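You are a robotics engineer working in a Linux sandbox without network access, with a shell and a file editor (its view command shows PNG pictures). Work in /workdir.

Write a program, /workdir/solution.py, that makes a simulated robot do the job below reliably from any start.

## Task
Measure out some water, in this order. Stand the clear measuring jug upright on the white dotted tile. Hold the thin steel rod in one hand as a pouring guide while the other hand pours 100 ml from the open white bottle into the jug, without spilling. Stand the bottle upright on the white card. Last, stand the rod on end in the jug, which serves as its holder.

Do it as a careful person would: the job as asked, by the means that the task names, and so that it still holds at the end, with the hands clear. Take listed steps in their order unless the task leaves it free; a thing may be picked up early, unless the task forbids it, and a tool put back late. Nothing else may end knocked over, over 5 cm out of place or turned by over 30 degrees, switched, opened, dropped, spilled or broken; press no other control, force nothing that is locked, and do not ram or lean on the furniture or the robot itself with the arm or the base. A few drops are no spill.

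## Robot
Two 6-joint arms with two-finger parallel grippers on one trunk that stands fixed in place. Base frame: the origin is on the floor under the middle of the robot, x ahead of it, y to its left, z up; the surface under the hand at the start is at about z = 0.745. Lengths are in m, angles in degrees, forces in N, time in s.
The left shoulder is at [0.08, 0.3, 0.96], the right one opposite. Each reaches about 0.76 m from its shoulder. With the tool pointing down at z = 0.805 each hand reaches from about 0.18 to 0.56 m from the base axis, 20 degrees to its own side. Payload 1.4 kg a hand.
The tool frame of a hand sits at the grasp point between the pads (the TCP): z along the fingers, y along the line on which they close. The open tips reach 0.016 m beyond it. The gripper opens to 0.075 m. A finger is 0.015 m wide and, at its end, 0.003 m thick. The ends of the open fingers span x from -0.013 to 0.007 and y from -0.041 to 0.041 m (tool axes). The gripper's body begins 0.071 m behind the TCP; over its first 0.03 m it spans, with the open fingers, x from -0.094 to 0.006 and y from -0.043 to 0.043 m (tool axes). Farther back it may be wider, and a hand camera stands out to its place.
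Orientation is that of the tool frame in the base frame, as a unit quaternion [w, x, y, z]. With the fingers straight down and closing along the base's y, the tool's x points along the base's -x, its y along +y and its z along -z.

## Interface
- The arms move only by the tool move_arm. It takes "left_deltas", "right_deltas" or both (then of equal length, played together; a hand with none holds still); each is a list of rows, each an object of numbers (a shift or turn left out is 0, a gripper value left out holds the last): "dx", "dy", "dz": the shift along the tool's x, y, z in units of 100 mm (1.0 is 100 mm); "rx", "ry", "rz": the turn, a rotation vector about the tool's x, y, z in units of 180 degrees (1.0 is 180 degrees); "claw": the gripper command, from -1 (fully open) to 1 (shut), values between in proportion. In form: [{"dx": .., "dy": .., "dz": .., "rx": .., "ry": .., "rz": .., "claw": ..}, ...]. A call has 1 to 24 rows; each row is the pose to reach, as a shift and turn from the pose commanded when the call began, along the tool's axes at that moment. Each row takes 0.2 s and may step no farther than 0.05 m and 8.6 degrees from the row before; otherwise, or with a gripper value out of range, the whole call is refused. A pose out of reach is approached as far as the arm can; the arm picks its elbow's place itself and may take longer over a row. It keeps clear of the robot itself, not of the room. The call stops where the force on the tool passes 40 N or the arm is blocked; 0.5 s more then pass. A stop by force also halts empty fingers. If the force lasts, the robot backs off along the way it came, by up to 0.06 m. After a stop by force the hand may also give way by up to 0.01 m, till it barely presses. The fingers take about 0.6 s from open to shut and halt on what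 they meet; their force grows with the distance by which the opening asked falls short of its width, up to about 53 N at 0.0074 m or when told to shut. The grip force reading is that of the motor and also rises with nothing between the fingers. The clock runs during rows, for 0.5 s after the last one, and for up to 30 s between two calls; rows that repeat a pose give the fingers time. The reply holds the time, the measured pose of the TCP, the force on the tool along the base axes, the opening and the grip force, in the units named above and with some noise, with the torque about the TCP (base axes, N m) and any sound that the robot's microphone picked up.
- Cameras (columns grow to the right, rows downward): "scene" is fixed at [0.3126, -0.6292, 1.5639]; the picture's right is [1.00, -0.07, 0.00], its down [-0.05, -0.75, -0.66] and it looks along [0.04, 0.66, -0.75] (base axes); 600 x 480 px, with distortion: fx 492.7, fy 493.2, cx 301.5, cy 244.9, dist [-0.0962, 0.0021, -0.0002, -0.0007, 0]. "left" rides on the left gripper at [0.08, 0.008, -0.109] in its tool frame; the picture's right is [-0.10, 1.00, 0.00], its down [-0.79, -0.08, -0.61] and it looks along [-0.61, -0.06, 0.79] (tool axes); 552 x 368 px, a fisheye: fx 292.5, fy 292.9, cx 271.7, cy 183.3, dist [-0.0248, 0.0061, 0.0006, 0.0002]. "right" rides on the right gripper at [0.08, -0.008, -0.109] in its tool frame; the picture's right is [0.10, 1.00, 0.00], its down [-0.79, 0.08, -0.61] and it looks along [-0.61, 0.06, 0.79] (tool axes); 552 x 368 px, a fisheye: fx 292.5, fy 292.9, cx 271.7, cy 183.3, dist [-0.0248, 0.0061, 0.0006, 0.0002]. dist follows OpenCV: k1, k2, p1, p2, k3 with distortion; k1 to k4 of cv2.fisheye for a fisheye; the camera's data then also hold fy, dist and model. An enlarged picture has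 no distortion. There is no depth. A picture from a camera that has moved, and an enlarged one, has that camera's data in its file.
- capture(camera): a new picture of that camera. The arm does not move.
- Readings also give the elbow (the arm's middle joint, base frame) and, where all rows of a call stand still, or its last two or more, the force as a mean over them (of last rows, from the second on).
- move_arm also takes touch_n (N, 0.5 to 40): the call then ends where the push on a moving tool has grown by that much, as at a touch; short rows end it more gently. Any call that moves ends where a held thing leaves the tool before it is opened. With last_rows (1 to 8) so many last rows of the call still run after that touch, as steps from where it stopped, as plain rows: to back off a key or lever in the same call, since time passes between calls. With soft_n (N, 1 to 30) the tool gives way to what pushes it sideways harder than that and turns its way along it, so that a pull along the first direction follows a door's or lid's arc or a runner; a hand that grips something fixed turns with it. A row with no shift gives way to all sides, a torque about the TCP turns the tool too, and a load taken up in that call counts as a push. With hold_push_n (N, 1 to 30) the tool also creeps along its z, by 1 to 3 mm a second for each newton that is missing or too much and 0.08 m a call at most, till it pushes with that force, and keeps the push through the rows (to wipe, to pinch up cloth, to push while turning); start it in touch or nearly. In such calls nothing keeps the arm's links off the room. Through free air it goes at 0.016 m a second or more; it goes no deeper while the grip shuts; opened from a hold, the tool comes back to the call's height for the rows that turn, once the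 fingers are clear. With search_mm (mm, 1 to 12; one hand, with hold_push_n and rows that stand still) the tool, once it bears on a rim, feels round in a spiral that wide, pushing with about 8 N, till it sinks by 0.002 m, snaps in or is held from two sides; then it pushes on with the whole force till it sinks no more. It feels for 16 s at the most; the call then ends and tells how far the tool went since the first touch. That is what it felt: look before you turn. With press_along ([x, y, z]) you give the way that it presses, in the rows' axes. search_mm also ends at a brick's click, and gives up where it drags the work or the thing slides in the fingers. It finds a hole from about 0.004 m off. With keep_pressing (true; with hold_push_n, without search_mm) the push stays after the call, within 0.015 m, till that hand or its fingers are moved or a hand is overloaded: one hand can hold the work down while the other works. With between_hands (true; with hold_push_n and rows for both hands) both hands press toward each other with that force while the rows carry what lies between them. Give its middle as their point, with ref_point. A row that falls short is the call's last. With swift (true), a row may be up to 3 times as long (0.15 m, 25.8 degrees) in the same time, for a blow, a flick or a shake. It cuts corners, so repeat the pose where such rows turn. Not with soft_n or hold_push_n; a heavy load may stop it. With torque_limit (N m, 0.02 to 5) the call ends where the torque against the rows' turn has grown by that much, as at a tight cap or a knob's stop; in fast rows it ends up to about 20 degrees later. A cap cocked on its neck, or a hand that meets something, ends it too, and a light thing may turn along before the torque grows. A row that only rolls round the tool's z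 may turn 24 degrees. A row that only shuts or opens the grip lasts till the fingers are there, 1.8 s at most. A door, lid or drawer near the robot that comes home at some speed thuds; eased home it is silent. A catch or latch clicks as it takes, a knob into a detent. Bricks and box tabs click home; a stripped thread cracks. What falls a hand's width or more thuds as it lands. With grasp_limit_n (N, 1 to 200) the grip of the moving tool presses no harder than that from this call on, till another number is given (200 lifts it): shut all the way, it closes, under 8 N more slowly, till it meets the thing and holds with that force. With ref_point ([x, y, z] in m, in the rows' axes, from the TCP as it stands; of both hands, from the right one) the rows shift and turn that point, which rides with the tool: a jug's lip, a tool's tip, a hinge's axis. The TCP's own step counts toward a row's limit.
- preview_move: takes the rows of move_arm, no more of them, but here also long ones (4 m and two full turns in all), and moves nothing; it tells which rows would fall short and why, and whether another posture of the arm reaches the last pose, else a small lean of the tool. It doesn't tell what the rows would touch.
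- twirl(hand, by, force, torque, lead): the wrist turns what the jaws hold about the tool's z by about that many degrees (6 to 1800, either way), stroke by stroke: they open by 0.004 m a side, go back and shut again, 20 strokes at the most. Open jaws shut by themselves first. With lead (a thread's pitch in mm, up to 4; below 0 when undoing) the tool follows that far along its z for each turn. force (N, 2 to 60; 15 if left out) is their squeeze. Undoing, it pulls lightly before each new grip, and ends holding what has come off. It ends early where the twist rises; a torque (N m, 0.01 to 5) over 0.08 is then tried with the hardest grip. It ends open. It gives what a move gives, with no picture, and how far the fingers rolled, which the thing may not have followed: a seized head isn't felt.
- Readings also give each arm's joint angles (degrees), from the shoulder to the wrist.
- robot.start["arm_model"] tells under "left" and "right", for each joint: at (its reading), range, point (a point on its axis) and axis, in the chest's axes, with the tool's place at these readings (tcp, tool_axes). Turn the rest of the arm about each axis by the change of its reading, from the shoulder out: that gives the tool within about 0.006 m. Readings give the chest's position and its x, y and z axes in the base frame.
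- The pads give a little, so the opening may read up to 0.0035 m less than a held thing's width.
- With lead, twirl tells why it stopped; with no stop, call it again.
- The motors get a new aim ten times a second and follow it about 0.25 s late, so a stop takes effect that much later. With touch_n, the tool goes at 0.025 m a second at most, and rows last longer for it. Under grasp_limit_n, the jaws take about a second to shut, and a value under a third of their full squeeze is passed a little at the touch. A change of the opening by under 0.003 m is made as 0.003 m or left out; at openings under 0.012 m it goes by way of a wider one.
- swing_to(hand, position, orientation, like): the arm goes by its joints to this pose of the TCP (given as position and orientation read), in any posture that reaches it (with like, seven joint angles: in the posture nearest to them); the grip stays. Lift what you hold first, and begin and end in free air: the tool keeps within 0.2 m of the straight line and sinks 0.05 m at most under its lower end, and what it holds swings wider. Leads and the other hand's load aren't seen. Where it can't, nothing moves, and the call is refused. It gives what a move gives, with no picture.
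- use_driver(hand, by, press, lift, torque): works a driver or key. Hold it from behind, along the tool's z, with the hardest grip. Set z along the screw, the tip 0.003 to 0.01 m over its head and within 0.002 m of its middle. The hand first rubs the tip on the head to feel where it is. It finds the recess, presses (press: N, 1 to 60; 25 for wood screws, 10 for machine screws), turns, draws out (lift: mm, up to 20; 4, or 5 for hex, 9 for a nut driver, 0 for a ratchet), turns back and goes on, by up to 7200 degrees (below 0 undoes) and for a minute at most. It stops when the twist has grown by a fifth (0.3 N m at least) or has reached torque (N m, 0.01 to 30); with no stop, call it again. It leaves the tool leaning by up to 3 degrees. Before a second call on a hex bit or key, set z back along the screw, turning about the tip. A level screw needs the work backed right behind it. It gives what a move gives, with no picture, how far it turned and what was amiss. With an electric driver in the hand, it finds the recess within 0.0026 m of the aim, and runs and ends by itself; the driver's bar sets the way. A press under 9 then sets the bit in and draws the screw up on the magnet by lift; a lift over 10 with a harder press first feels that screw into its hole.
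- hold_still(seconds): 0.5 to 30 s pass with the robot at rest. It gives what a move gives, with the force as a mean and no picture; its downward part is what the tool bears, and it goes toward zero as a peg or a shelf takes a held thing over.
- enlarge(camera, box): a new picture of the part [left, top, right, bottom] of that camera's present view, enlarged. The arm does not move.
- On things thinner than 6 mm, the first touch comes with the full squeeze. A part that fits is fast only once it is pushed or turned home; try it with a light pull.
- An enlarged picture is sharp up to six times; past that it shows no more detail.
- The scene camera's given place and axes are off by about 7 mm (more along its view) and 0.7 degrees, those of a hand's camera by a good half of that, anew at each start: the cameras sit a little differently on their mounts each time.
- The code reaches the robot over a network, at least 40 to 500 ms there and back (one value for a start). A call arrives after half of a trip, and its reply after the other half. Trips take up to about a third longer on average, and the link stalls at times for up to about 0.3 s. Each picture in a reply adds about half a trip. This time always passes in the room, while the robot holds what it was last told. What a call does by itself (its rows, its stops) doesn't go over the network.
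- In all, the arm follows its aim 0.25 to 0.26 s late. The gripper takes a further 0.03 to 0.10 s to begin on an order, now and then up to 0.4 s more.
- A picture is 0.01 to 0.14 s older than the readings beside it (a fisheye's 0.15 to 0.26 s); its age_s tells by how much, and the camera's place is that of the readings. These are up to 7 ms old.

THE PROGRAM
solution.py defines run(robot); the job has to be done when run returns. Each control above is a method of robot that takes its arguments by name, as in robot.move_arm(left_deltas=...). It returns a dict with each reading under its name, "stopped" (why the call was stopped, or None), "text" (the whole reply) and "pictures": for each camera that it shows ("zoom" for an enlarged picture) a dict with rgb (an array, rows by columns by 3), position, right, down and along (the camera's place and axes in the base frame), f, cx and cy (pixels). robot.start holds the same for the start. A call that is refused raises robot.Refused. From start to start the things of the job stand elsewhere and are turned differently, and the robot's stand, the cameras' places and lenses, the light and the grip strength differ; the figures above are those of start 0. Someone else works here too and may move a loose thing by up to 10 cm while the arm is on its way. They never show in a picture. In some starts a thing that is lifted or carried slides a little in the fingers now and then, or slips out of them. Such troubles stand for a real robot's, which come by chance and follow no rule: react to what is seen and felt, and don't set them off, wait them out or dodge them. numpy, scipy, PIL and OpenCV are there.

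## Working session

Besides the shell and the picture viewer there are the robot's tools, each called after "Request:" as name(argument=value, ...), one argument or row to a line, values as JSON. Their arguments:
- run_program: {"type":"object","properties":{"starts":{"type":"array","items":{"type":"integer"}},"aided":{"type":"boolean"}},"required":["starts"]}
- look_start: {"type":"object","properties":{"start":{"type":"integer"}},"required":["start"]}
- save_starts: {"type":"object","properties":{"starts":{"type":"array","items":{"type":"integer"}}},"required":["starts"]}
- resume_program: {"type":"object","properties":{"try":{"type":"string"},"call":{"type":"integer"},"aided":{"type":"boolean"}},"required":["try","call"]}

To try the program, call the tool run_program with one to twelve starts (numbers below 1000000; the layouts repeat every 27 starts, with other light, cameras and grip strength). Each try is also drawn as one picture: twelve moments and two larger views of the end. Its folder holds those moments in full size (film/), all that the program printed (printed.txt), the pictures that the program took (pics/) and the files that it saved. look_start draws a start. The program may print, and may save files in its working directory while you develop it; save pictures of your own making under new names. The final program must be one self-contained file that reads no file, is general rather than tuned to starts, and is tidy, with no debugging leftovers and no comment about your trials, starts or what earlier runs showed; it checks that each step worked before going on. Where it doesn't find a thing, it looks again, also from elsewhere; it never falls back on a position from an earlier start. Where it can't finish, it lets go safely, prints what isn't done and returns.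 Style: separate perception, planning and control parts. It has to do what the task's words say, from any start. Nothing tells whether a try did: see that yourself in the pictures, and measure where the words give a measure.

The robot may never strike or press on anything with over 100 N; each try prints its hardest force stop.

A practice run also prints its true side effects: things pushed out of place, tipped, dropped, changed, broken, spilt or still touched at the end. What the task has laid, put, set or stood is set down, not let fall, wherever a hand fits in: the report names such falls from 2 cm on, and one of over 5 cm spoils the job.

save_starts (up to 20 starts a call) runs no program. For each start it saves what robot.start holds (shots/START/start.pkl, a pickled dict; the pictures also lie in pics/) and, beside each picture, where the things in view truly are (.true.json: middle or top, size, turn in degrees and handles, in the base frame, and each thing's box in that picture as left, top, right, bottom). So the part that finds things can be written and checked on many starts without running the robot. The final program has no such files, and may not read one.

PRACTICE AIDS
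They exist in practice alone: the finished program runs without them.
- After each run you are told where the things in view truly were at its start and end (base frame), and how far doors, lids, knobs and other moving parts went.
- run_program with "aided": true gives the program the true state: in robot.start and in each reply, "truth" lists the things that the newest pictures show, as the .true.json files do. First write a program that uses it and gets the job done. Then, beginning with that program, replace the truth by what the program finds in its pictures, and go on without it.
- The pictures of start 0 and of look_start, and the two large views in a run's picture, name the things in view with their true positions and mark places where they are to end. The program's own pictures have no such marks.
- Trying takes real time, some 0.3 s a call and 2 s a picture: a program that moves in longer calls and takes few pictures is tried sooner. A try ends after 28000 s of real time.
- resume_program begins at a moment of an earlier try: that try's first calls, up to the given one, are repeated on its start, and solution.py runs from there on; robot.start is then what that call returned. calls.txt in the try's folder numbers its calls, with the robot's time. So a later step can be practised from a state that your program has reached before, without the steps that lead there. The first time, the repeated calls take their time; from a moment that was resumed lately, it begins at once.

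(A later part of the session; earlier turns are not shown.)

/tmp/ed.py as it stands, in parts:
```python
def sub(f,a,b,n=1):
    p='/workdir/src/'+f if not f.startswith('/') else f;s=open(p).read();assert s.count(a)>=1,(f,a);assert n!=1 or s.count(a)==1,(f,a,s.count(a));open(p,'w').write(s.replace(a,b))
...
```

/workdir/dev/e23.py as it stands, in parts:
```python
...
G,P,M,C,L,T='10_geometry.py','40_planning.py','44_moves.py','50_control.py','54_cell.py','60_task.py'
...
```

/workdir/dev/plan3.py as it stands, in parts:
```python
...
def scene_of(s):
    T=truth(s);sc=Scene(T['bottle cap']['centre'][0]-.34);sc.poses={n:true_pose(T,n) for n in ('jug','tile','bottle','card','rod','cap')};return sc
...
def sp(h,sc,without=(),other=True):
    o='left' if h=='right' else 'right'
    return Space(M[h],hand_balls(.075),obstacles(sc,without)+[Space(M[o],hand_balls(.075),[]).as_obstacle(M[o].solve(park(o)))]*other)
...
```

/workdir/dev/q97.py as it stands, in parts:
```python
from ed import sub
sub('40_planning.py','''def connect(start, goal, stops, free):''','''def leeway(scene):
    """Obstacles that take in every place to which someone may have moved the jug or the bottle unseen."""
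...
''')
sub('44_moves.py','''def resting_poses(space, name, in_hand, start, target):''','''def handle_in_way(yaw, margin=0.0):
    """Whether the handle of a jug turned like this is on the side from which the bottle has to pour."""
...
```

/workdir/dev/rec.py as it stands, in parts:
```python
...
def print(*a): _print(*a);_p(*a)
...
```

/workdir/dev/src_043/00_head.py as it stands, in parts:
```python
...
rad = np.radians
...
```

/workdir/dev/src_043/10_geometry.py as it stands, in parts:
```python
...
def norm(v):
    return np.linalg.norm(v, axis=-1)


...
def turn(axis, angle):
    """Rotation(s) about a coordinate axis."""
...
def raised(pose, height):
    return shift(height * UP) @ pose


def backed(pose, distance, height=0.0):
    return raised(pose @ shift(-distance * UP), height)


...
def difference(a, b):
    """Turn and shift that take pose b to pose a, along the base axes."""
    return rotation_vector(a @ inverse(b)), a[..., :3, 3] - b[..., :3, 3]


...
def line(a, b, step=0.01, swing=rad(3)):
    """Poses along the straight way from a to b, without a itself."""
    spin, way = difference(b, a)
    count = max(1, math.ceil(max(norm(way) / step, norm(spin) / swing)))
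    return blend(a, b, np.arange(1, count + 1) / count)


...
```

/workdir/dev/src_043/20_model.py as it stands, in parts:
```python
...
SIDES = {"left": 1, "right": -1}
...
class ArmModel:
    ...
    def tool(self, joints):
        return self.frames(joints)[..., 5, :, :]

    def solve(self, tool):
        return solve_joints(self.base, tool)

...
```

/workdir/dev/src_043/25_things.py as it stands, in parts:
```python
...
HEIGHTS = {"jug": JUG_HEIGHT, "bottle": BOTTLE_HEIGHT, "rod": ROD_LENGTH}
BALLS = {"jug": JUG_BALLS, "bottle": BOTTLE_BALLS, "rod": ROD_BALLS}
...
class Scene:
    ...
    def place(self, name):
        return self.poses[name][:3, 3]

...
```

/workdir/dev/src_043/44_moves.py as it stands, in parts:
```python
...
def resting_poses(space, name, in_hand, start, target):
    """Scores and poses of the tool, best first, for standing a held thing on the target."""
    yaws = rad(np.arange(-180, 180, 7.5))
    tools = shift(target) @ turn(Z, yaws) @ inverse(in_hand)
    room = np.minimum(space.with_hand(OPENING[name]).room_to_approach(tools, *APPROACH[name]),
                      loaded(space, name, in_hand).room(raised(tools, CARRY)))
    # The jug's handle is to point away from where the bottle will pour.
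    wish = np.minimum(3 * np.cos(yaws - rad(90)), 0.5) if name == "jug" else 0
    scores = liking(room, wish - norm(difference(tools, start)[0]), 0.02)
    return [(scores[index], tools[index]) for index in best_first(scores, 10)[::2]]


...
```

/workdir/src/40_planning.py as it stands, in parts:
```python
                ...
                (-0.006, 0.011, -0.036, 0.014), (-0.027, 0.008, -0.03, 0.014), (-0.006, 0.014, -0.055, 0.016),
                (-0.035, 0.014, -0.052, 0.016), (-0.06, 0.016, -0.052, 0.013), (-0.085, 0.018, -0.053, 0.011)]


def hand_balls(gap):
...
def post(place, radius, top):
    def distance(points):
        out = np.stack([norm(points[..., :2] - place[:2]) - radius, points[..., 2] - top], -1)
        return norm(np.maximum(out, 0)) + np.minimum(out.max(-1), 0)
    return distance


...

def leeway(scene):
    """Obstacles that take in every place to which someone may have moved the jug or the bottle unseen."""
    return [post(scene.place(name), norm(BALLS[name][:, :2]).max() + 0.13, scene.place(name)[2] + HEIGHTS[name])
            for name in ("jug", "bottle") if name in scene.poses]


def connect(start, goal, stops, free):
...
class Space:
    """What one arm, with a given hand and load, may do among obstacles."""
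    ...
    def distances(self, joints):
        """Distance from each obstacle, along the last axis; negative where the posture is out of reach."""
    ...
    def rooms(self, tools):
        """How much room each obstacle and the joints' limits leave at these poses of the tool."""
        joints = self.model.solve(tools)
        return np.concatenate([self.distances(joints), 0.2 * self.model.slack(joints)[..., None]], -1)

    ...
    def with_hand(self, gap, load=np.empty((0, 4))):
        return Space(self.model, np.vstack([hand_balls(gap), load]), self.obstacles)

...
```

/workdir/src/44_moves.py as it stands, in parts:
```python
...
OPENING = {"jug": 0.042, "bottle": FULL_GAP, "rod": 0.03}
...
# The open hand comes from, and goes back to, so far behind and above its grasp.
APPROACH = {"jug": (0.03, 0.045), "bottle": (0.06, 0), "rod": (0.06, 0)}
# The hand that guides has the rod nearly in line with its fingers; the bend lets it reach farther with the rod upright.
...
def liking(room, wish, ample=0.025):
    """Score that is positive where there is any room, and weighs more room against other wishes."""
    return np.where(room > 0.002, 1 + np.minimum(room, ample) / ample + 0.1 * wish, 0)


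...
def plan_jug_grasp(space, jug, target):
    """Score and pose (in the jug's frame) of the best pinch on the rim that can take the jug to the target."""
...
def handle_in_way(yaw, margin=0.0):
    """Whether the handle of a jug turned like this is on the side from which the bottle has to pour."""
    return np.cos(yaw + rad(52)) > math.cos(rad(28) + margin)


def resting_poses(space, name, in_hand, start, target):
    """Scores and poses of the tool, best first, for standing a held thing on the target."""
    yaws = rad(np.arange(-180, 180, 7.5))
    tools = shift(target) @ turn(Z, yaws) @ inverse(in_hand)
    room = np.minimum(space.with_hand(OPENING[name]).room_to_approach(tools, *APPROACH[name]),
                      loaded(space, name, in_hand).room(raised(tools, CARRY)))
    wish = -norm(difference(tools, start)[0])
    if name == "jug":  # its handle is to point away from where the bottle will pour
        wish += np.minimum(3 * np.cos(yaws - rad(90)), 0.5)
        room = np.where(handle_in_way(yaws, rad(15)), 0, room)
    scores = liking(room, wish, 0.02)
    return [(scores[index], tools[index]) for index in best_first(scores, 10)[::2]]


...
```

```bash
cd /workdir/dev && export OMP_NUM_THREADS=1 OPENBLAS_NUM_THREADS=1 && cat > q97b.py <<'E'
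from ed import sub
sub('44_moves.py','''    wish = -norm(difference(tools, start)[0])
    if name == "jug":  # its handle is to point away from where the bottle will pour
        wish += np.minimum(3 * np.cos(yaws - rad(90)), 0.5)
        room = np.where(handle_in_way(yaws, rad(15)), 0, room)
    scores = liking(room, wish, 0.02)
''','''    # The jug's handle is to point away from where the bottle will pour.
    wish = np.minimum(3 * np.cos(yaws - rad(90)), 0.5) if name == "jug" else 0
    last_resort = (name == "jug") & handle_in_way(yaws, rad(15))
    scores = liking(room, wish - norm(difference(tools, start)[0]), 0.02) * np.where(last_resort, 0.1, 1)
''')
sub('44_moves.py','"jug": (0.03, 0.045)','"jug": (0.03, 0.062)')
sub('40_planning.py','''def leeway(scene):
    """Obstacles that take in every place to which someone may have moved the jug or the bottle unseen."""
    return [post(scene.place(name), norm(BALLS[name][:, :2]).max() + 0.13, scene.place(name)[2] + HEIGHTS[name])
            for name in ("jug", "bottle") if name in scene.poses]
''','''def leeway(scene):
    """Obstacles that take in every place to which someone may have moved the jug or the bottle unseen."""
    reach = {name: (norm(BALLS[name][:, :2]) + BALLS[name][:, 3]).max() + NUDGE for name in ("jug", "bottle")}
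    return [post(scene.place(name), reach[name], scene.place(name)[2] + HEIGHTS[name])
            for name in reach if name in scene.poses]
''')
sub('40_planning.py','''(-0.085, 0.018, -0.053, 0.011)]
''','''(-0.085, 0.018, -0.053, 0.011)]
NUDGE = 0.1  # someone else may move a loose thing this far
''')
E
python q97b.py; grep -n 'APPROACH\[' ../src/*.py | cut -c1-140; (timeout 280 python q98.py 0 > o0.txt &  timeout 280 python q98.py 1 > o1.txt; wait); cat o0.txt o1.txt | sort -n; sed -n 1,133p ../src/50_control.py
```

```text
../src/44_moves.py:47:    room = np.minimum(opened.room_to_approach(jug @ grasps, *APPROACH["jug"]), opened.room(lifted))
../src/44_moves.py:72:    room = np.minimum(space.with_hand(OPENING[name]).room_to_approach(tools, *APPROACH[name]),
../src/44_moves.py:113:    above = space.with_hand(OPENING["rod"]).room_to_approach(raised(tools, 0.014), *APPROACH["rod"])
../src/44_moves.py:164:        room = np.minimum(opened.room_to_approach(tools, *APPROACH["rod"]), carrying.room(raised(tools, CARRY)))
../src/44_moves.py:278:        room = space.with_hand(FULL_GAP).room_to_approach(tools, *APPROACH["bottle"])
../src/54_cell.py:241:        pose, ready = self.scene[name], arm.model.solve(backed(tool, *APPROACH[name]))
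../src/54_cell.py:305:        away = backed(arm.aim, *APPROACH[name])
0 r 3.0 yaw -158 ready  15 | l 2.1 yaw  135 ready  -2 | l 4.0 yaw    7 ready  47 3s
1 l 2.2 yaw  150 ready  -2 | l 2.1 yaw  120 ready  -2 | l 4.0 yaw    7 ready  53 1s
2 l 2.0 yaw  172 ready  -2 | l 2.0 yaw  172 ready  -2 | l 4.0 yaw    8 ready  47 1s
3 r 3.6 yaw -120 ready  15 | r 2.8 yaw  128 ready  15 | l 4.0 yaw    7 ready  47 3s
4 l 3.9 yaw  150 ready  31 | r 3.8 yaw -120 ready  40 | l 4.0 yaw    7 ready  53 2s
5 l 2.1 yaw   -0 ready  -2 | r 3.7 yaw   45 ready  15 | l 4.0 yaw    7 ready  47 1s
6 l 3.9 yaw  172 ready  15 | l 2.0 yaw  172 ready  -2 | l 4.0 yaw    8 ready  40 1s
7 l 2.1 yaw  128 ready  -2 | r 3.9 yaw  158 ready  15 | l 4.0 yaw    7 ready  31 1s
8 l 2.2 yaw  165 ready  -2 | FAIL | l 4.0 yaw    8 ready  40 1s
9 r 3.9 yaw  172 ready  15 | l 3.8 yaw -172 ready  15 | l 4.0 yaw    7 ready  47 2s
10 l 2.1 yaw    0 ready  -2 | l 4.1 yaw   15 ready  15 | l 4.0 yaw    7 ready  47 1s
11 l 2.1 yaw  158 ready  -2 | l 2.2 yaw  158 ready  -2 | l 4.0 yaw    8 ready  47 1s
12 r 2.2 yaw   98 ready  -2 | l 4.0 yaw   83 ready  15 | l 4.0 yaw    7 ready  47 1s
13 l 4.0 yaw   90 ready  15 | l 4.1 yaw   98 ready  47 | l 4.0 yaw    7 ready  31 2s
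14 r 3.2 yaw  158 ready  15 | r 2.1 yaw  142 ready  -2 | l 4.1 yaw    7 ready  53 2s
15 l 3.2 yaw  172 ready  15 | l 3.9 yaw  172 ready  15 | l 4.0 yaw    7 ready  47 1s
16 r 4.1 yaw    7 ready  47 | l 4.0 yaw    8 ready  40 | l 4.0 yaw    7 ready  47 2s
17 l 2.2 yaw  158 ready  -2 | l 2.1 yaw  158 ready  -2 | l 4.0 yaw    8 ready  40 1s
18 l 2.0 yaw    8 ready  -2 | l 3.3 yaw -172 ready  15 | l 4.0 yaw    7 ready  47 1s
19 l 2.2 yaw   45 ready  -2 | l 2.1 yaw   38 ready  -2 | l 4.0 yaw    7 ready  53 1s
20 l 2.1 yaw  172 ready  -2 | l 3.6 yaw  172 ready  15 | l 4.0 yaw    7 ready  47 1s
21 l 2.1 yaw    7 ready  -2 | r 3.6 yaw -180 ready  15 | l 4.0 yaw    7 ready  31 1s
22 r 4.0 yaw   -0 ready  15 | r 4.0 yaw    7 ready  15 | l 4.0 yaw    7 ready  47 1s
23 l 2.6 yaw   -7 ready  15 | l 2.2 yaw   45 ready  -2 | l 4.0 yaw    7 ready  47 1s
24 l 3.6 yaw    7 ready  15 | l 4.0 yaw    7 ready  15 | l 4.0 yaw    8 ready  40 1s
25 l 2.1 yaw  172 ready  -2 | r 2.9 yaw -150 ready  15 | l 4.0 yaw    7 ready  47 1s
26 l 2.1 yaw  172 ready  -2 | l 3.6 yaw  158 ready  15 | l 4.0 yaw    8 ready  40 1s
# ======================================================================================
# Control
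# ======================================================================================

MAX_ROWS = 24
LIGHT_GRIP = 1.5  # newtons; a rod held like this swings by its own weight
JOINT_LAG = rad([0.16, 0.36, 0.34, 0.25, 0.28, 0.22])  # how far friction makes a moving joint trail


class Link:
    """The robot's calls, and its newest readings."""

    def __init__(self, robot):
        self.robot, self.readings = robot, robot.start
        self.on_stop = []

    def call(self, name, **arguments):
        try:
            reply = getattr(self.robot, name)(**arguments)
        except self.robot.Refused as refusal:
            raise Trouble(f"the robot refused {name}: {refusal}") from None
        if "left_position" in reply:
            self.readings = reply
        fell_short = [remark for remark in reply["text"].splitlines() if "out of reach" in remark]
        reason = reply.get("stopped") or " ".join(fell_short)
        if reason:
            self.readings = self.robot.hold_still(seconds=0.5)
            for notify in self.on_stop:
                notify(reason)
            raise Trouble(f"{name}: {reason}")
        return reply

    def wait(self, seconds):
        self.call("hold_still", seconds=seconds)


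class Arm:
    """Moves one arm to true poses, and takes pictures with its camera."""

    def __init__(self, link, name):
        self.link, self.name = link, name
        picture = link.call("capture", camera=name)["pictures"][name]
        self.model = ArmModel(name, inverse(self.read_pose()) @ camera_pose(picture))
        self.held, self.in_hand = None, None  # what the hand holds, and that thing's pose in the tool frame
        self.hold_gap = None  # the opening at which that pose was taken
        self.slipped = False
        self.jolted = False  # since a stop, the command is known only as well as the load's sag
        self.start_afresh()
        link.on_stop.append(self.note_stop)

    def note_stop(self, reason):
        """A stop of either arm makes the robot take the measured poses of both as its commands."""
        self.slipped |= "left the tool" in reason and f"{self.name} hand" in reason
        self.jolted = True
        self.start_afresh()

    def start_afresh(self):
        self.command = self.read_pose()
        self.trim = np.zeros(6)  # added to the joint angles to work off what friction and load leave
        self.drift = np.zeros(6)  # the way in which each joint last moved, from -1 to 1

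    def reading(self, what):
        return self.link.readings[f"{self.name}_{what}"]

    def read_pose(self):
        pose = shift(self.reading("position"))
        pose[:3, :3] = Rotation.from_quat(np.roll(self.reading("orientation"), -1)).as_matrix()
        return pose

    @property
    def gap(self):
        return self.reading("finger_gap")

    @property
    def joints(self):
        return self.model.true_joints(self.read_pose())

    @property
    def pose(self):
        return self.model.tool(self.joints)

    @property
    def wanted(self):
        """The joint angles that the present command is meant to give."""
        return self.model.true_joints(self.command) - self.trim - self.drift * JOINT_LAG

    @property
    def aim(self):
        return self.model.tool(self.wanted)

    def has(self, name):
        """Whether the fingers are closed to the width of this thing."""
        return not self.slipped and LEAST_WIDTH[name] < self.gap < WIDTH[name] + 0.006

    @property
    def loosened(self):
        """Whether the opening tells that the held thing has slid since it was last seen."""
        return bool(self.held) and abs(self.gap - self.hold_gap) > 0.003

    def balls(self):
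        load = [placed(self.in_hand, BALLS[self.held])] if self.held else []
        return np.vstack([hand_balls(self.gap), *load])

    def send(self, commands, gap=None, **options):
        """Play commanded poses, one a row."""
        for first in range(0, len(commands), MAX_ROWS):
            part = commands[first:first + MAX_ROWS]
            steps = inverse(self.command) @ part
            values = np.c_[steps[:, :3, 3] * 10, rotation_vector(steps) / math.pi]
            rows = [dict(zip(("dx", "dy", "dz", "rx", "ry", "rz"), map(float, row))) for row in values]
            if gap is not None:
                rows[0]["claw"] = float(np.clip(1 - 2 * gap / FULL_GAP, -1, 1))
            self.link.call("move_arm", **{f"{self.name}_deltas": rows}, **options)
            self.command = part[-1]

    def follow(self, postures, step, swing, trim=None):
        """Pass through closely spaced joint postures, at no more than this step and swing a row."""
        trim = self.trim if trim is None else trim
        aims = np.vstack([self.wanted + self.trim, postures + trim])
        tools = self.model.tool(aims)
        spin, way = difference(tools[1:], tools[:-1])
        effort = np.max([norm(way) / step, norm(spin) / swing, np.abs(np.diff(aims, axis=0)).max(1) / rad(9)], 0)
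        progress = np.r_[0, np.cumsum(effort + 1e-9)]
        count = math.ceil(progress[-1])
        # Half steps at both ends make for a soft start and stop, and a last row of rest for sharp pictures.
        marks = np.r_[0, (np.arange(count) + 0.5) / count, 1, 1] * progress[-1]
        aims = np.stack([np.interp(marks, progress, angles) for angles in aims.T], 1)
        drifts = [self.drift]
        for move in np.diff(aims, axis=0):
            drifts.append(np.clip(drifts[-1] + move / rad(0.12), -1, 1))
        self.send(self.model.read_tool(aims + np.array(drifts) * JOINT_LAG)[1:])
        self.trim, self.drift = trim, drifts[-1]
```

```bash
cd /workdir/dev && export OMP_NUM_THREADS=1 OPENBLAS_NUM_THREADS=1 && python - <<'E'
from ed import sub
sub('44_moves.py','"jug": (0.03, 0.062)','"jug": (0.03, 0.045)')
E
grep -n "def backed" -A4 ../src/10_geometry.py; grep -n "def line" -A8 ../src/10_geometry.py;  grep -n "def grid" -A4 ../src/10_geometry.py; cat > q99.py <<'E'
from plan4 import *
for s in range(27):
    sc=scene_of(s)
    J={h:plan_jug_grasp(sp(h,sc,['jug']),sc['jug'],sc.place('tile')) for h in SIDES}
    h=max(J,key=lambda h:J[h][0]+.3*(h=='left') if J[h] else 0);tool=sc['jug']@J[h][1]
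    S=sp(h,sc).with_hand(OPENING['jug']);W=Space(M[h],S.hand,leeway(sc)[:1]);r0=backed(tool,*APPROACH['jug'])
    out=[]
    for flat in ((0,),(0,-5,-10,-15),(0,5,10,15)):
        C=[(d,u,f,raised(backed(r0,d),u)@turn(Y,rad(f))) for d in(0,.02,.04,.06,.08) for u in np.arange(-.03,.051,.01) for f in flat]
        T=np.array([c[3] for c in C]);w=W.distances(M[h].solve(T))[:,-1];r=S.room(T);k=np.minimum(np.minimum(w,r+.01),.03).argmax()
        out.append(f'd{C[k][0]:.2f} u{C[k][1]:+.2f} f{C[k][2]:3d} w{w[k]*1e3:3.0f} r{r[k]*1e3:3.0f} line{S.room(line(T[k],r0)).min()*1e3:3.0f}')
    print(s,h[0],f'pitch {np.degrees(math.asin(-tool[2,2])):.0f} room {S.room(r0[None])[0]*1e3:3.0f} lim {S.rooms(r0[None])[0].argmin()} |',' | '.join(out),flush=True)
E
python q99.py
```

```text
67:def backed(pose, distance, height=0.0):
68-    return raised(pose @ shift(-distance * UP), height)
69-
70-
71-def inverse(pose):
91:def line(a, b, step=0.01, swing=rad(3)):
92-    """Poses along the straight way from a to b, without a itself."""
93-    spin, way = difference(b, a)
94-    count = max(1, math.ceil(max(norm(way) / step, norm(spin) / swing)))
95-    return blend(a, b, np.arange(1, count + 1) / count)
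96-
97-
98-def polyline(poses, step=0.01, swing=rad(3)):
99-    return np.concatenate([line(a, b, step, swing) for a, b in zip(poses, poses[1:])])
102:def grid(*axes):
103-    """All combinations of the given values, one flat array for each axis."""
104-    return [a.ravel() for a in np.meshgrid(*axes, indexing="ij")]
105-
106-
0 l pitch 30 room  15 lim 6 | d0.08 u-0.01 f  0 w 37 r 26 line 11 | d0.06 u+0.04 f-15 w 30 r 26 line  7 | d0.08 u-0.03 f  5 w 32 r 25 line 13
1 l pitch 30 room  18 lim 6 | d0.08 u-0.01 f  0 w 37 r 29 line 15 | d0.06 u+0.03 f-10 w 33 r 25 line 11 | d0.08 u-0.03 f  5 w 32 r 29 line 18
2 l pitch 30 room   8 lim 6 | d0.08 u-0.03 f  0 w 22 r  2 line  2 | d0.08 u+0.02 f-15 w 25 r  8 line-12 | d0.06 u-0.03 f  5 w 15 r  4 line  4
3 l pitch 30 room  19 lim 6 | d0.04 u+0.02 f  0 w 38 r 36 line 19 | d0.02 u+0.04 f -5 w 35 r 32 line 18 | d0.04 u+0.00 f  5 w 31 r 24 line 19
4 l pitch 37 room  28 lim 7 | d0.00 u+0.02 f  0 w 34 r 25 line 28 | d0.00 u+0.02 f  0 w 34 r 25 line 28 | d0.00 u+0.02 f  0 w 34 r 25 line 28
5 r pitch 30 room  15 lim 6 | d0.08 u-0.02 f  0 w 29 r 21 line  9 | d0.06 u+0.04 f-15 w 30 r 23 line -1 | d0.08 u-0.02 f  0 w 29 r 21 line  9
6 l pitch 37 room  25 lim 6 | d0.06 u-0.02 f  0 w 31 r 32 line 25 | d0.04 u+0.01 f -5 w 34 r 22 line 22 | d0.06 u-0.02 f  0 w 31 r 32 line 25
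7 l pitch 30 room   8 lim 6 | d0.08 u-0.03 f  0 w 22 r  2 line  3 | d0.08 u-0.03 f  0 w 22 r  2 line  3 | d0.08 u-0.03 f  0 w 22 r  2 line  3
8 l pitch 30 room   5 lim 6 | d0.08 u-0.01 f  0 w 37 r 35 line  4 | d0.04 u+0.04 f-10 w 32 r 27 line  0 | d0.08 u-0.03 f  5 w 32 r 26 line  4
9 r pitch 30 room  31 lim 7 | d0.06 u+0.00 f  0 w 30 r 23 line 31 | d0.00 u+0.05 f -5 w 35 r 27 line 31 | d0.06 u+0.00 f  0 w 30 r 23 line 31
10 l pitch 30 room  11 lim 6 | d0.08 u-0.03 f  0 w 22 r 11 line  8 | d0.08 u+0.02 f-15 w 25 r 13 line -4 | d0.08 u-0.03 f  0 w 22 r 11 line  8
11 l pitch 30 room  15 lim 6 | d0.08 u-0.03 f  0 w 22 r 13 line 13 | d0.08 u-0.03 f  0 w 22 r 13 line 13 | d0.08 u-0.03 f  0 w 22 r 13 line 13
12 l pitch 30 room   7 lim 6 | d0.08 u-0.03 f  0 w 22 r  1 line  2 | d0.08 u-0.03 f -5 w 12 r  9 line  7 | d0.06 u-0.03 f  5 w 15 r  3 line  4
13 l pitch 30 room  31 lim 7 | d0.08 u-0.02 f  0 w 29 r 21 line 22 | d0.08 u-0.02 f  0 w 29 r 21 line 22 | d0.08 u-0.03 f  5 w 32 r 20 line 22
14 l pitch 30 room   5 lim 6 | d0.00 u+0.01 f  0 w  8 r -5 line -0 | d0.08 u-0.01 f-10 w 14 r  2 line  2 | d0.00 u+0.01 f  0 w  8 r -5 line -0
15 l pitch 30 room  23 lim 6 | d0.06 u+0.00 f  0 w 30 r 21 line 20 | d0.06 u+0.00 f  0 w 30 r 21 line 20 | d0.06 u+0.00 f  0 w 30 r 21 line 20
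16 r pitch 86 room  27 lim 6 | d0.00 u+0.00 f  0 w 36 r 27 line 27 | d0.00 u+0.00 f  0 w 36 r 27 line 27 | d0.00 u+0.00 f  0 w 36 r 27 line 27
17 l pitch 30 room  12 lim 6 | d0.08 u-0.03 f  0 w 22 r 15 line 12 | d0.08 u-0.03 f  0 w 22 r 15 line 12 | d0.08 u-0.03 f  0 w 22 r 15 line 12
18 l pitch 30 room  10 lim 6 | d0.08 u-0.03 f  0 w 22 r  6 line  6 | d0.08 u-0.03 f  0 w 22 r  6 line  6 | d0.08 u-0.03 f  0 w 22 r  6 line  6
19 l pitch 30 room   8 lim 6 | d0.08 u-0.03 f  0 w 22 r  4 line  3 | d0.08 u+0.02 f-15 w 25 r 11 line-12 | d0.06 u-0.03 f  5 w 15 r  6 line  6
20 l pitch 30 room  16 lim 6 | d0.08 u-0.03 f  0 w 22 r 20 line 15 | d0.08 u-0.03 f  0 w 22 r 20 line 15 | d0.08 u-0.03 f  0 w 22 r 20 line 15
21 l pitch 30 room  11 lim 6 | d0.08 u-0.03 f  0 w 22 r  5 line  6 | d0.08 u-0.02 f -5 w 18 r  8 line  9 | d0.08 u-0.03 f  0 w 22 r  5 line  6
22 l pitch 30 room  21 lim 6 | d0.08 u-0.01 f  0 w 37 r 33 line 16 | d0.06 u+0.02 f -5 w 36 r 20 line  9 | d0.08 u-0.03 f  5 w 32 r 32 line 19
23 l pitch 30 room  18 lim 6 | d0.08 u-0.02 f  0 w 29 r 18 line 14 | d0.08 u+0.01 f-10 w 29 r 20 line  9 | d0.08 u-0.02 f  0 w 29 r 18 line 14
24 l pitch 30 room  23 lim 6 | d0.06 u+0.00 f  0 w 30 r 28 line 21 | d0.04 u+0.04 f-10 w 32 r 24 line 16 | d0.06 u-0.01 f  5 w 34 r 22 line 19
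25 l pitch 30 room  17 lim 6 | d0.08 u-0.02 f  0 w 29 r 18 line 11 | d0.08 u+0.01 f-10 w 29 r 23 line  7 | d0.08 u-0.02 f  0 w 29 r 18 line 11
26 l pitch 30 room  15 lim 6 | d0.08 u-0.03 f  0 w 22 r 19 line 14 | d0.08 u+0.03 f-15 w 34 r 18 line -3 | d0.08 u-0.03 f  0 w 22 r 19 line 14
```

```bash
cd /workdir; ls; ls src dev | head -200; md5sum solution.py; cat dev/q99.py
```

```text
dev
exp
mk.sh
pics
runs
shots
solution.py
src
start0
dev:
a.png
b.png
cal1.pkl
cal1.py
cal2.py
cal3.py
cal4.py
cal5.py
cal6.py
cal7.py
cal8.py
common.py
dose
dz.py
e20.py
e21.py
e22.py
e23.py
e24.py
e25.py
e26.py
e27.py
e71.py
e72.py
e73.py
e90.py
e91.py
e92.py
ed.py
final_v1.py
final_v3.py
gauge2.py
gauge_old.py
j1.py
j2.py
j3.py
k0.py
k1.py
k2.py
k3.py
k4.py
k5.py
k6.py
k7.py
k8.py
k9.py
lib.py
m1.py
mkfaults.py
o0.txt
o1.py
o1.txt
o2.py
o2.txt
o3.py
o4.py
o5.py
o6.py
ov0.png
ov1.png
ov2.png
overview.py
p4.txt
p5.py
p6.py
pics.py
plan0.py
plan1.py
plan2.py
plan3.py
plan4.py
plan5.py
plan6.py
plan7.py
plan8.py
plan9.py
q1.py
q10.py
q11.py
q12.py
q13.py
q14.py
q15.py
q16.py
q17.py
q18.py
q19.py
q2.py
q20.py
q21.py
q22.py
q23.py
q24.py
q25.py
q26.py
q27.py
q28.py
q29.py
q3.py
q30.py
q31.py
q32.py
q33.py
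q34.py
q35.py
q4.py
q40.py
q41.py
q42.py
q43.py
q44.py
q45.py
q46.py
q47.py
q48.py
q49.py
q5.py
q50.py
q51.py
q52.py
q53.py
q54.py
q55.py
q56.py
q57.py
q58.py
q59.py
q6.py
q60.py
q61.py
q62.py
q7.py
q70.py
q71.py
q72.py
q73.py
q74.py
q75.py
q8.py
q80.py
q81.py
q82.py
q9.py
q90.py
q91.py
q92.py
q93.py
q94.py
q95.py
q96.py
q97.py
q97b.py
q98.py
q99.py
r1.py
r2.py
rec.py
room.py
s1.py
sets.py
sight.pkl
solution_014.py
solution_020.py
src_013
src_014
src_019
src_020
src_023
src_026
src_028
src_032
src_037
src_043
t1.py
unused.py
v1.py
w1.py
w2.py
water_027.py
water_new.py
water_old.py

src:
00_head.py
10_geometry.py
20_model.py
25_things.py
30_views.py
32_tile.py
34_outlines.py
36_finding.py
38_water.py
40_planning.py
44_moves.py
50_control.py
54_cell.py
60_task.py
a6c891e22bb4b73f4a29f5a6e5fa35dd  solution.py
from plan4 import *
for s in range(27):
    sc=scene_of(s)
    J={h:plan_jug_grasp(sp(h,sc,['jug']),sc['jug'],sc.place('tile')) for h in SIDES}
    h=max(J,key=lambda h:J[h][0]+.3*(h=='left') if J[h] else 0);tool=sc['jug']@J[h][1]
    S=sp(h,sc).with_hand(OPENING['jug']);W=Space(M[h],S.hand,leeway(sc)[:1]);r0=backed(tool,*APPROACH['jug'])
    out=[]
    for flat in ((0,),(0,-5,-10,-15),(0,5,10,15)):
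        C=[(d,u,f,raised(backed(r0,d),u)@turn(Y,rad(f))) for d in(0,.02,.04,.06,.08) for u in np.arange(-.03,.051,.01) for f in flat]
        T=np.array([c[3] for c in C]);w=W.distances(M[h].solve(T))[:,-1];r=S.room(T);k=np.minimum(np.minimum(w,r+.01),.03).argmax()
        out.append(f'd{C[k][0]:.2f} u{C[k][1]:+.2f} f{C[k][2]:3d} w{w[k]*1e3:3.0f} r{r[k]*1e3:3.0f} line{S.room(line(T[k],r0)).min()*1e3:3.0f}')
    print(s,h[0],f'pitch {np.degrees(math.asin(-tool[2,2])):.0f} room {S.room(r0[None])[0]*1e3:3.0f} lim {S.rooms(r0[None])[0].argmin()} |',' | '.join(out),flush=True)
```

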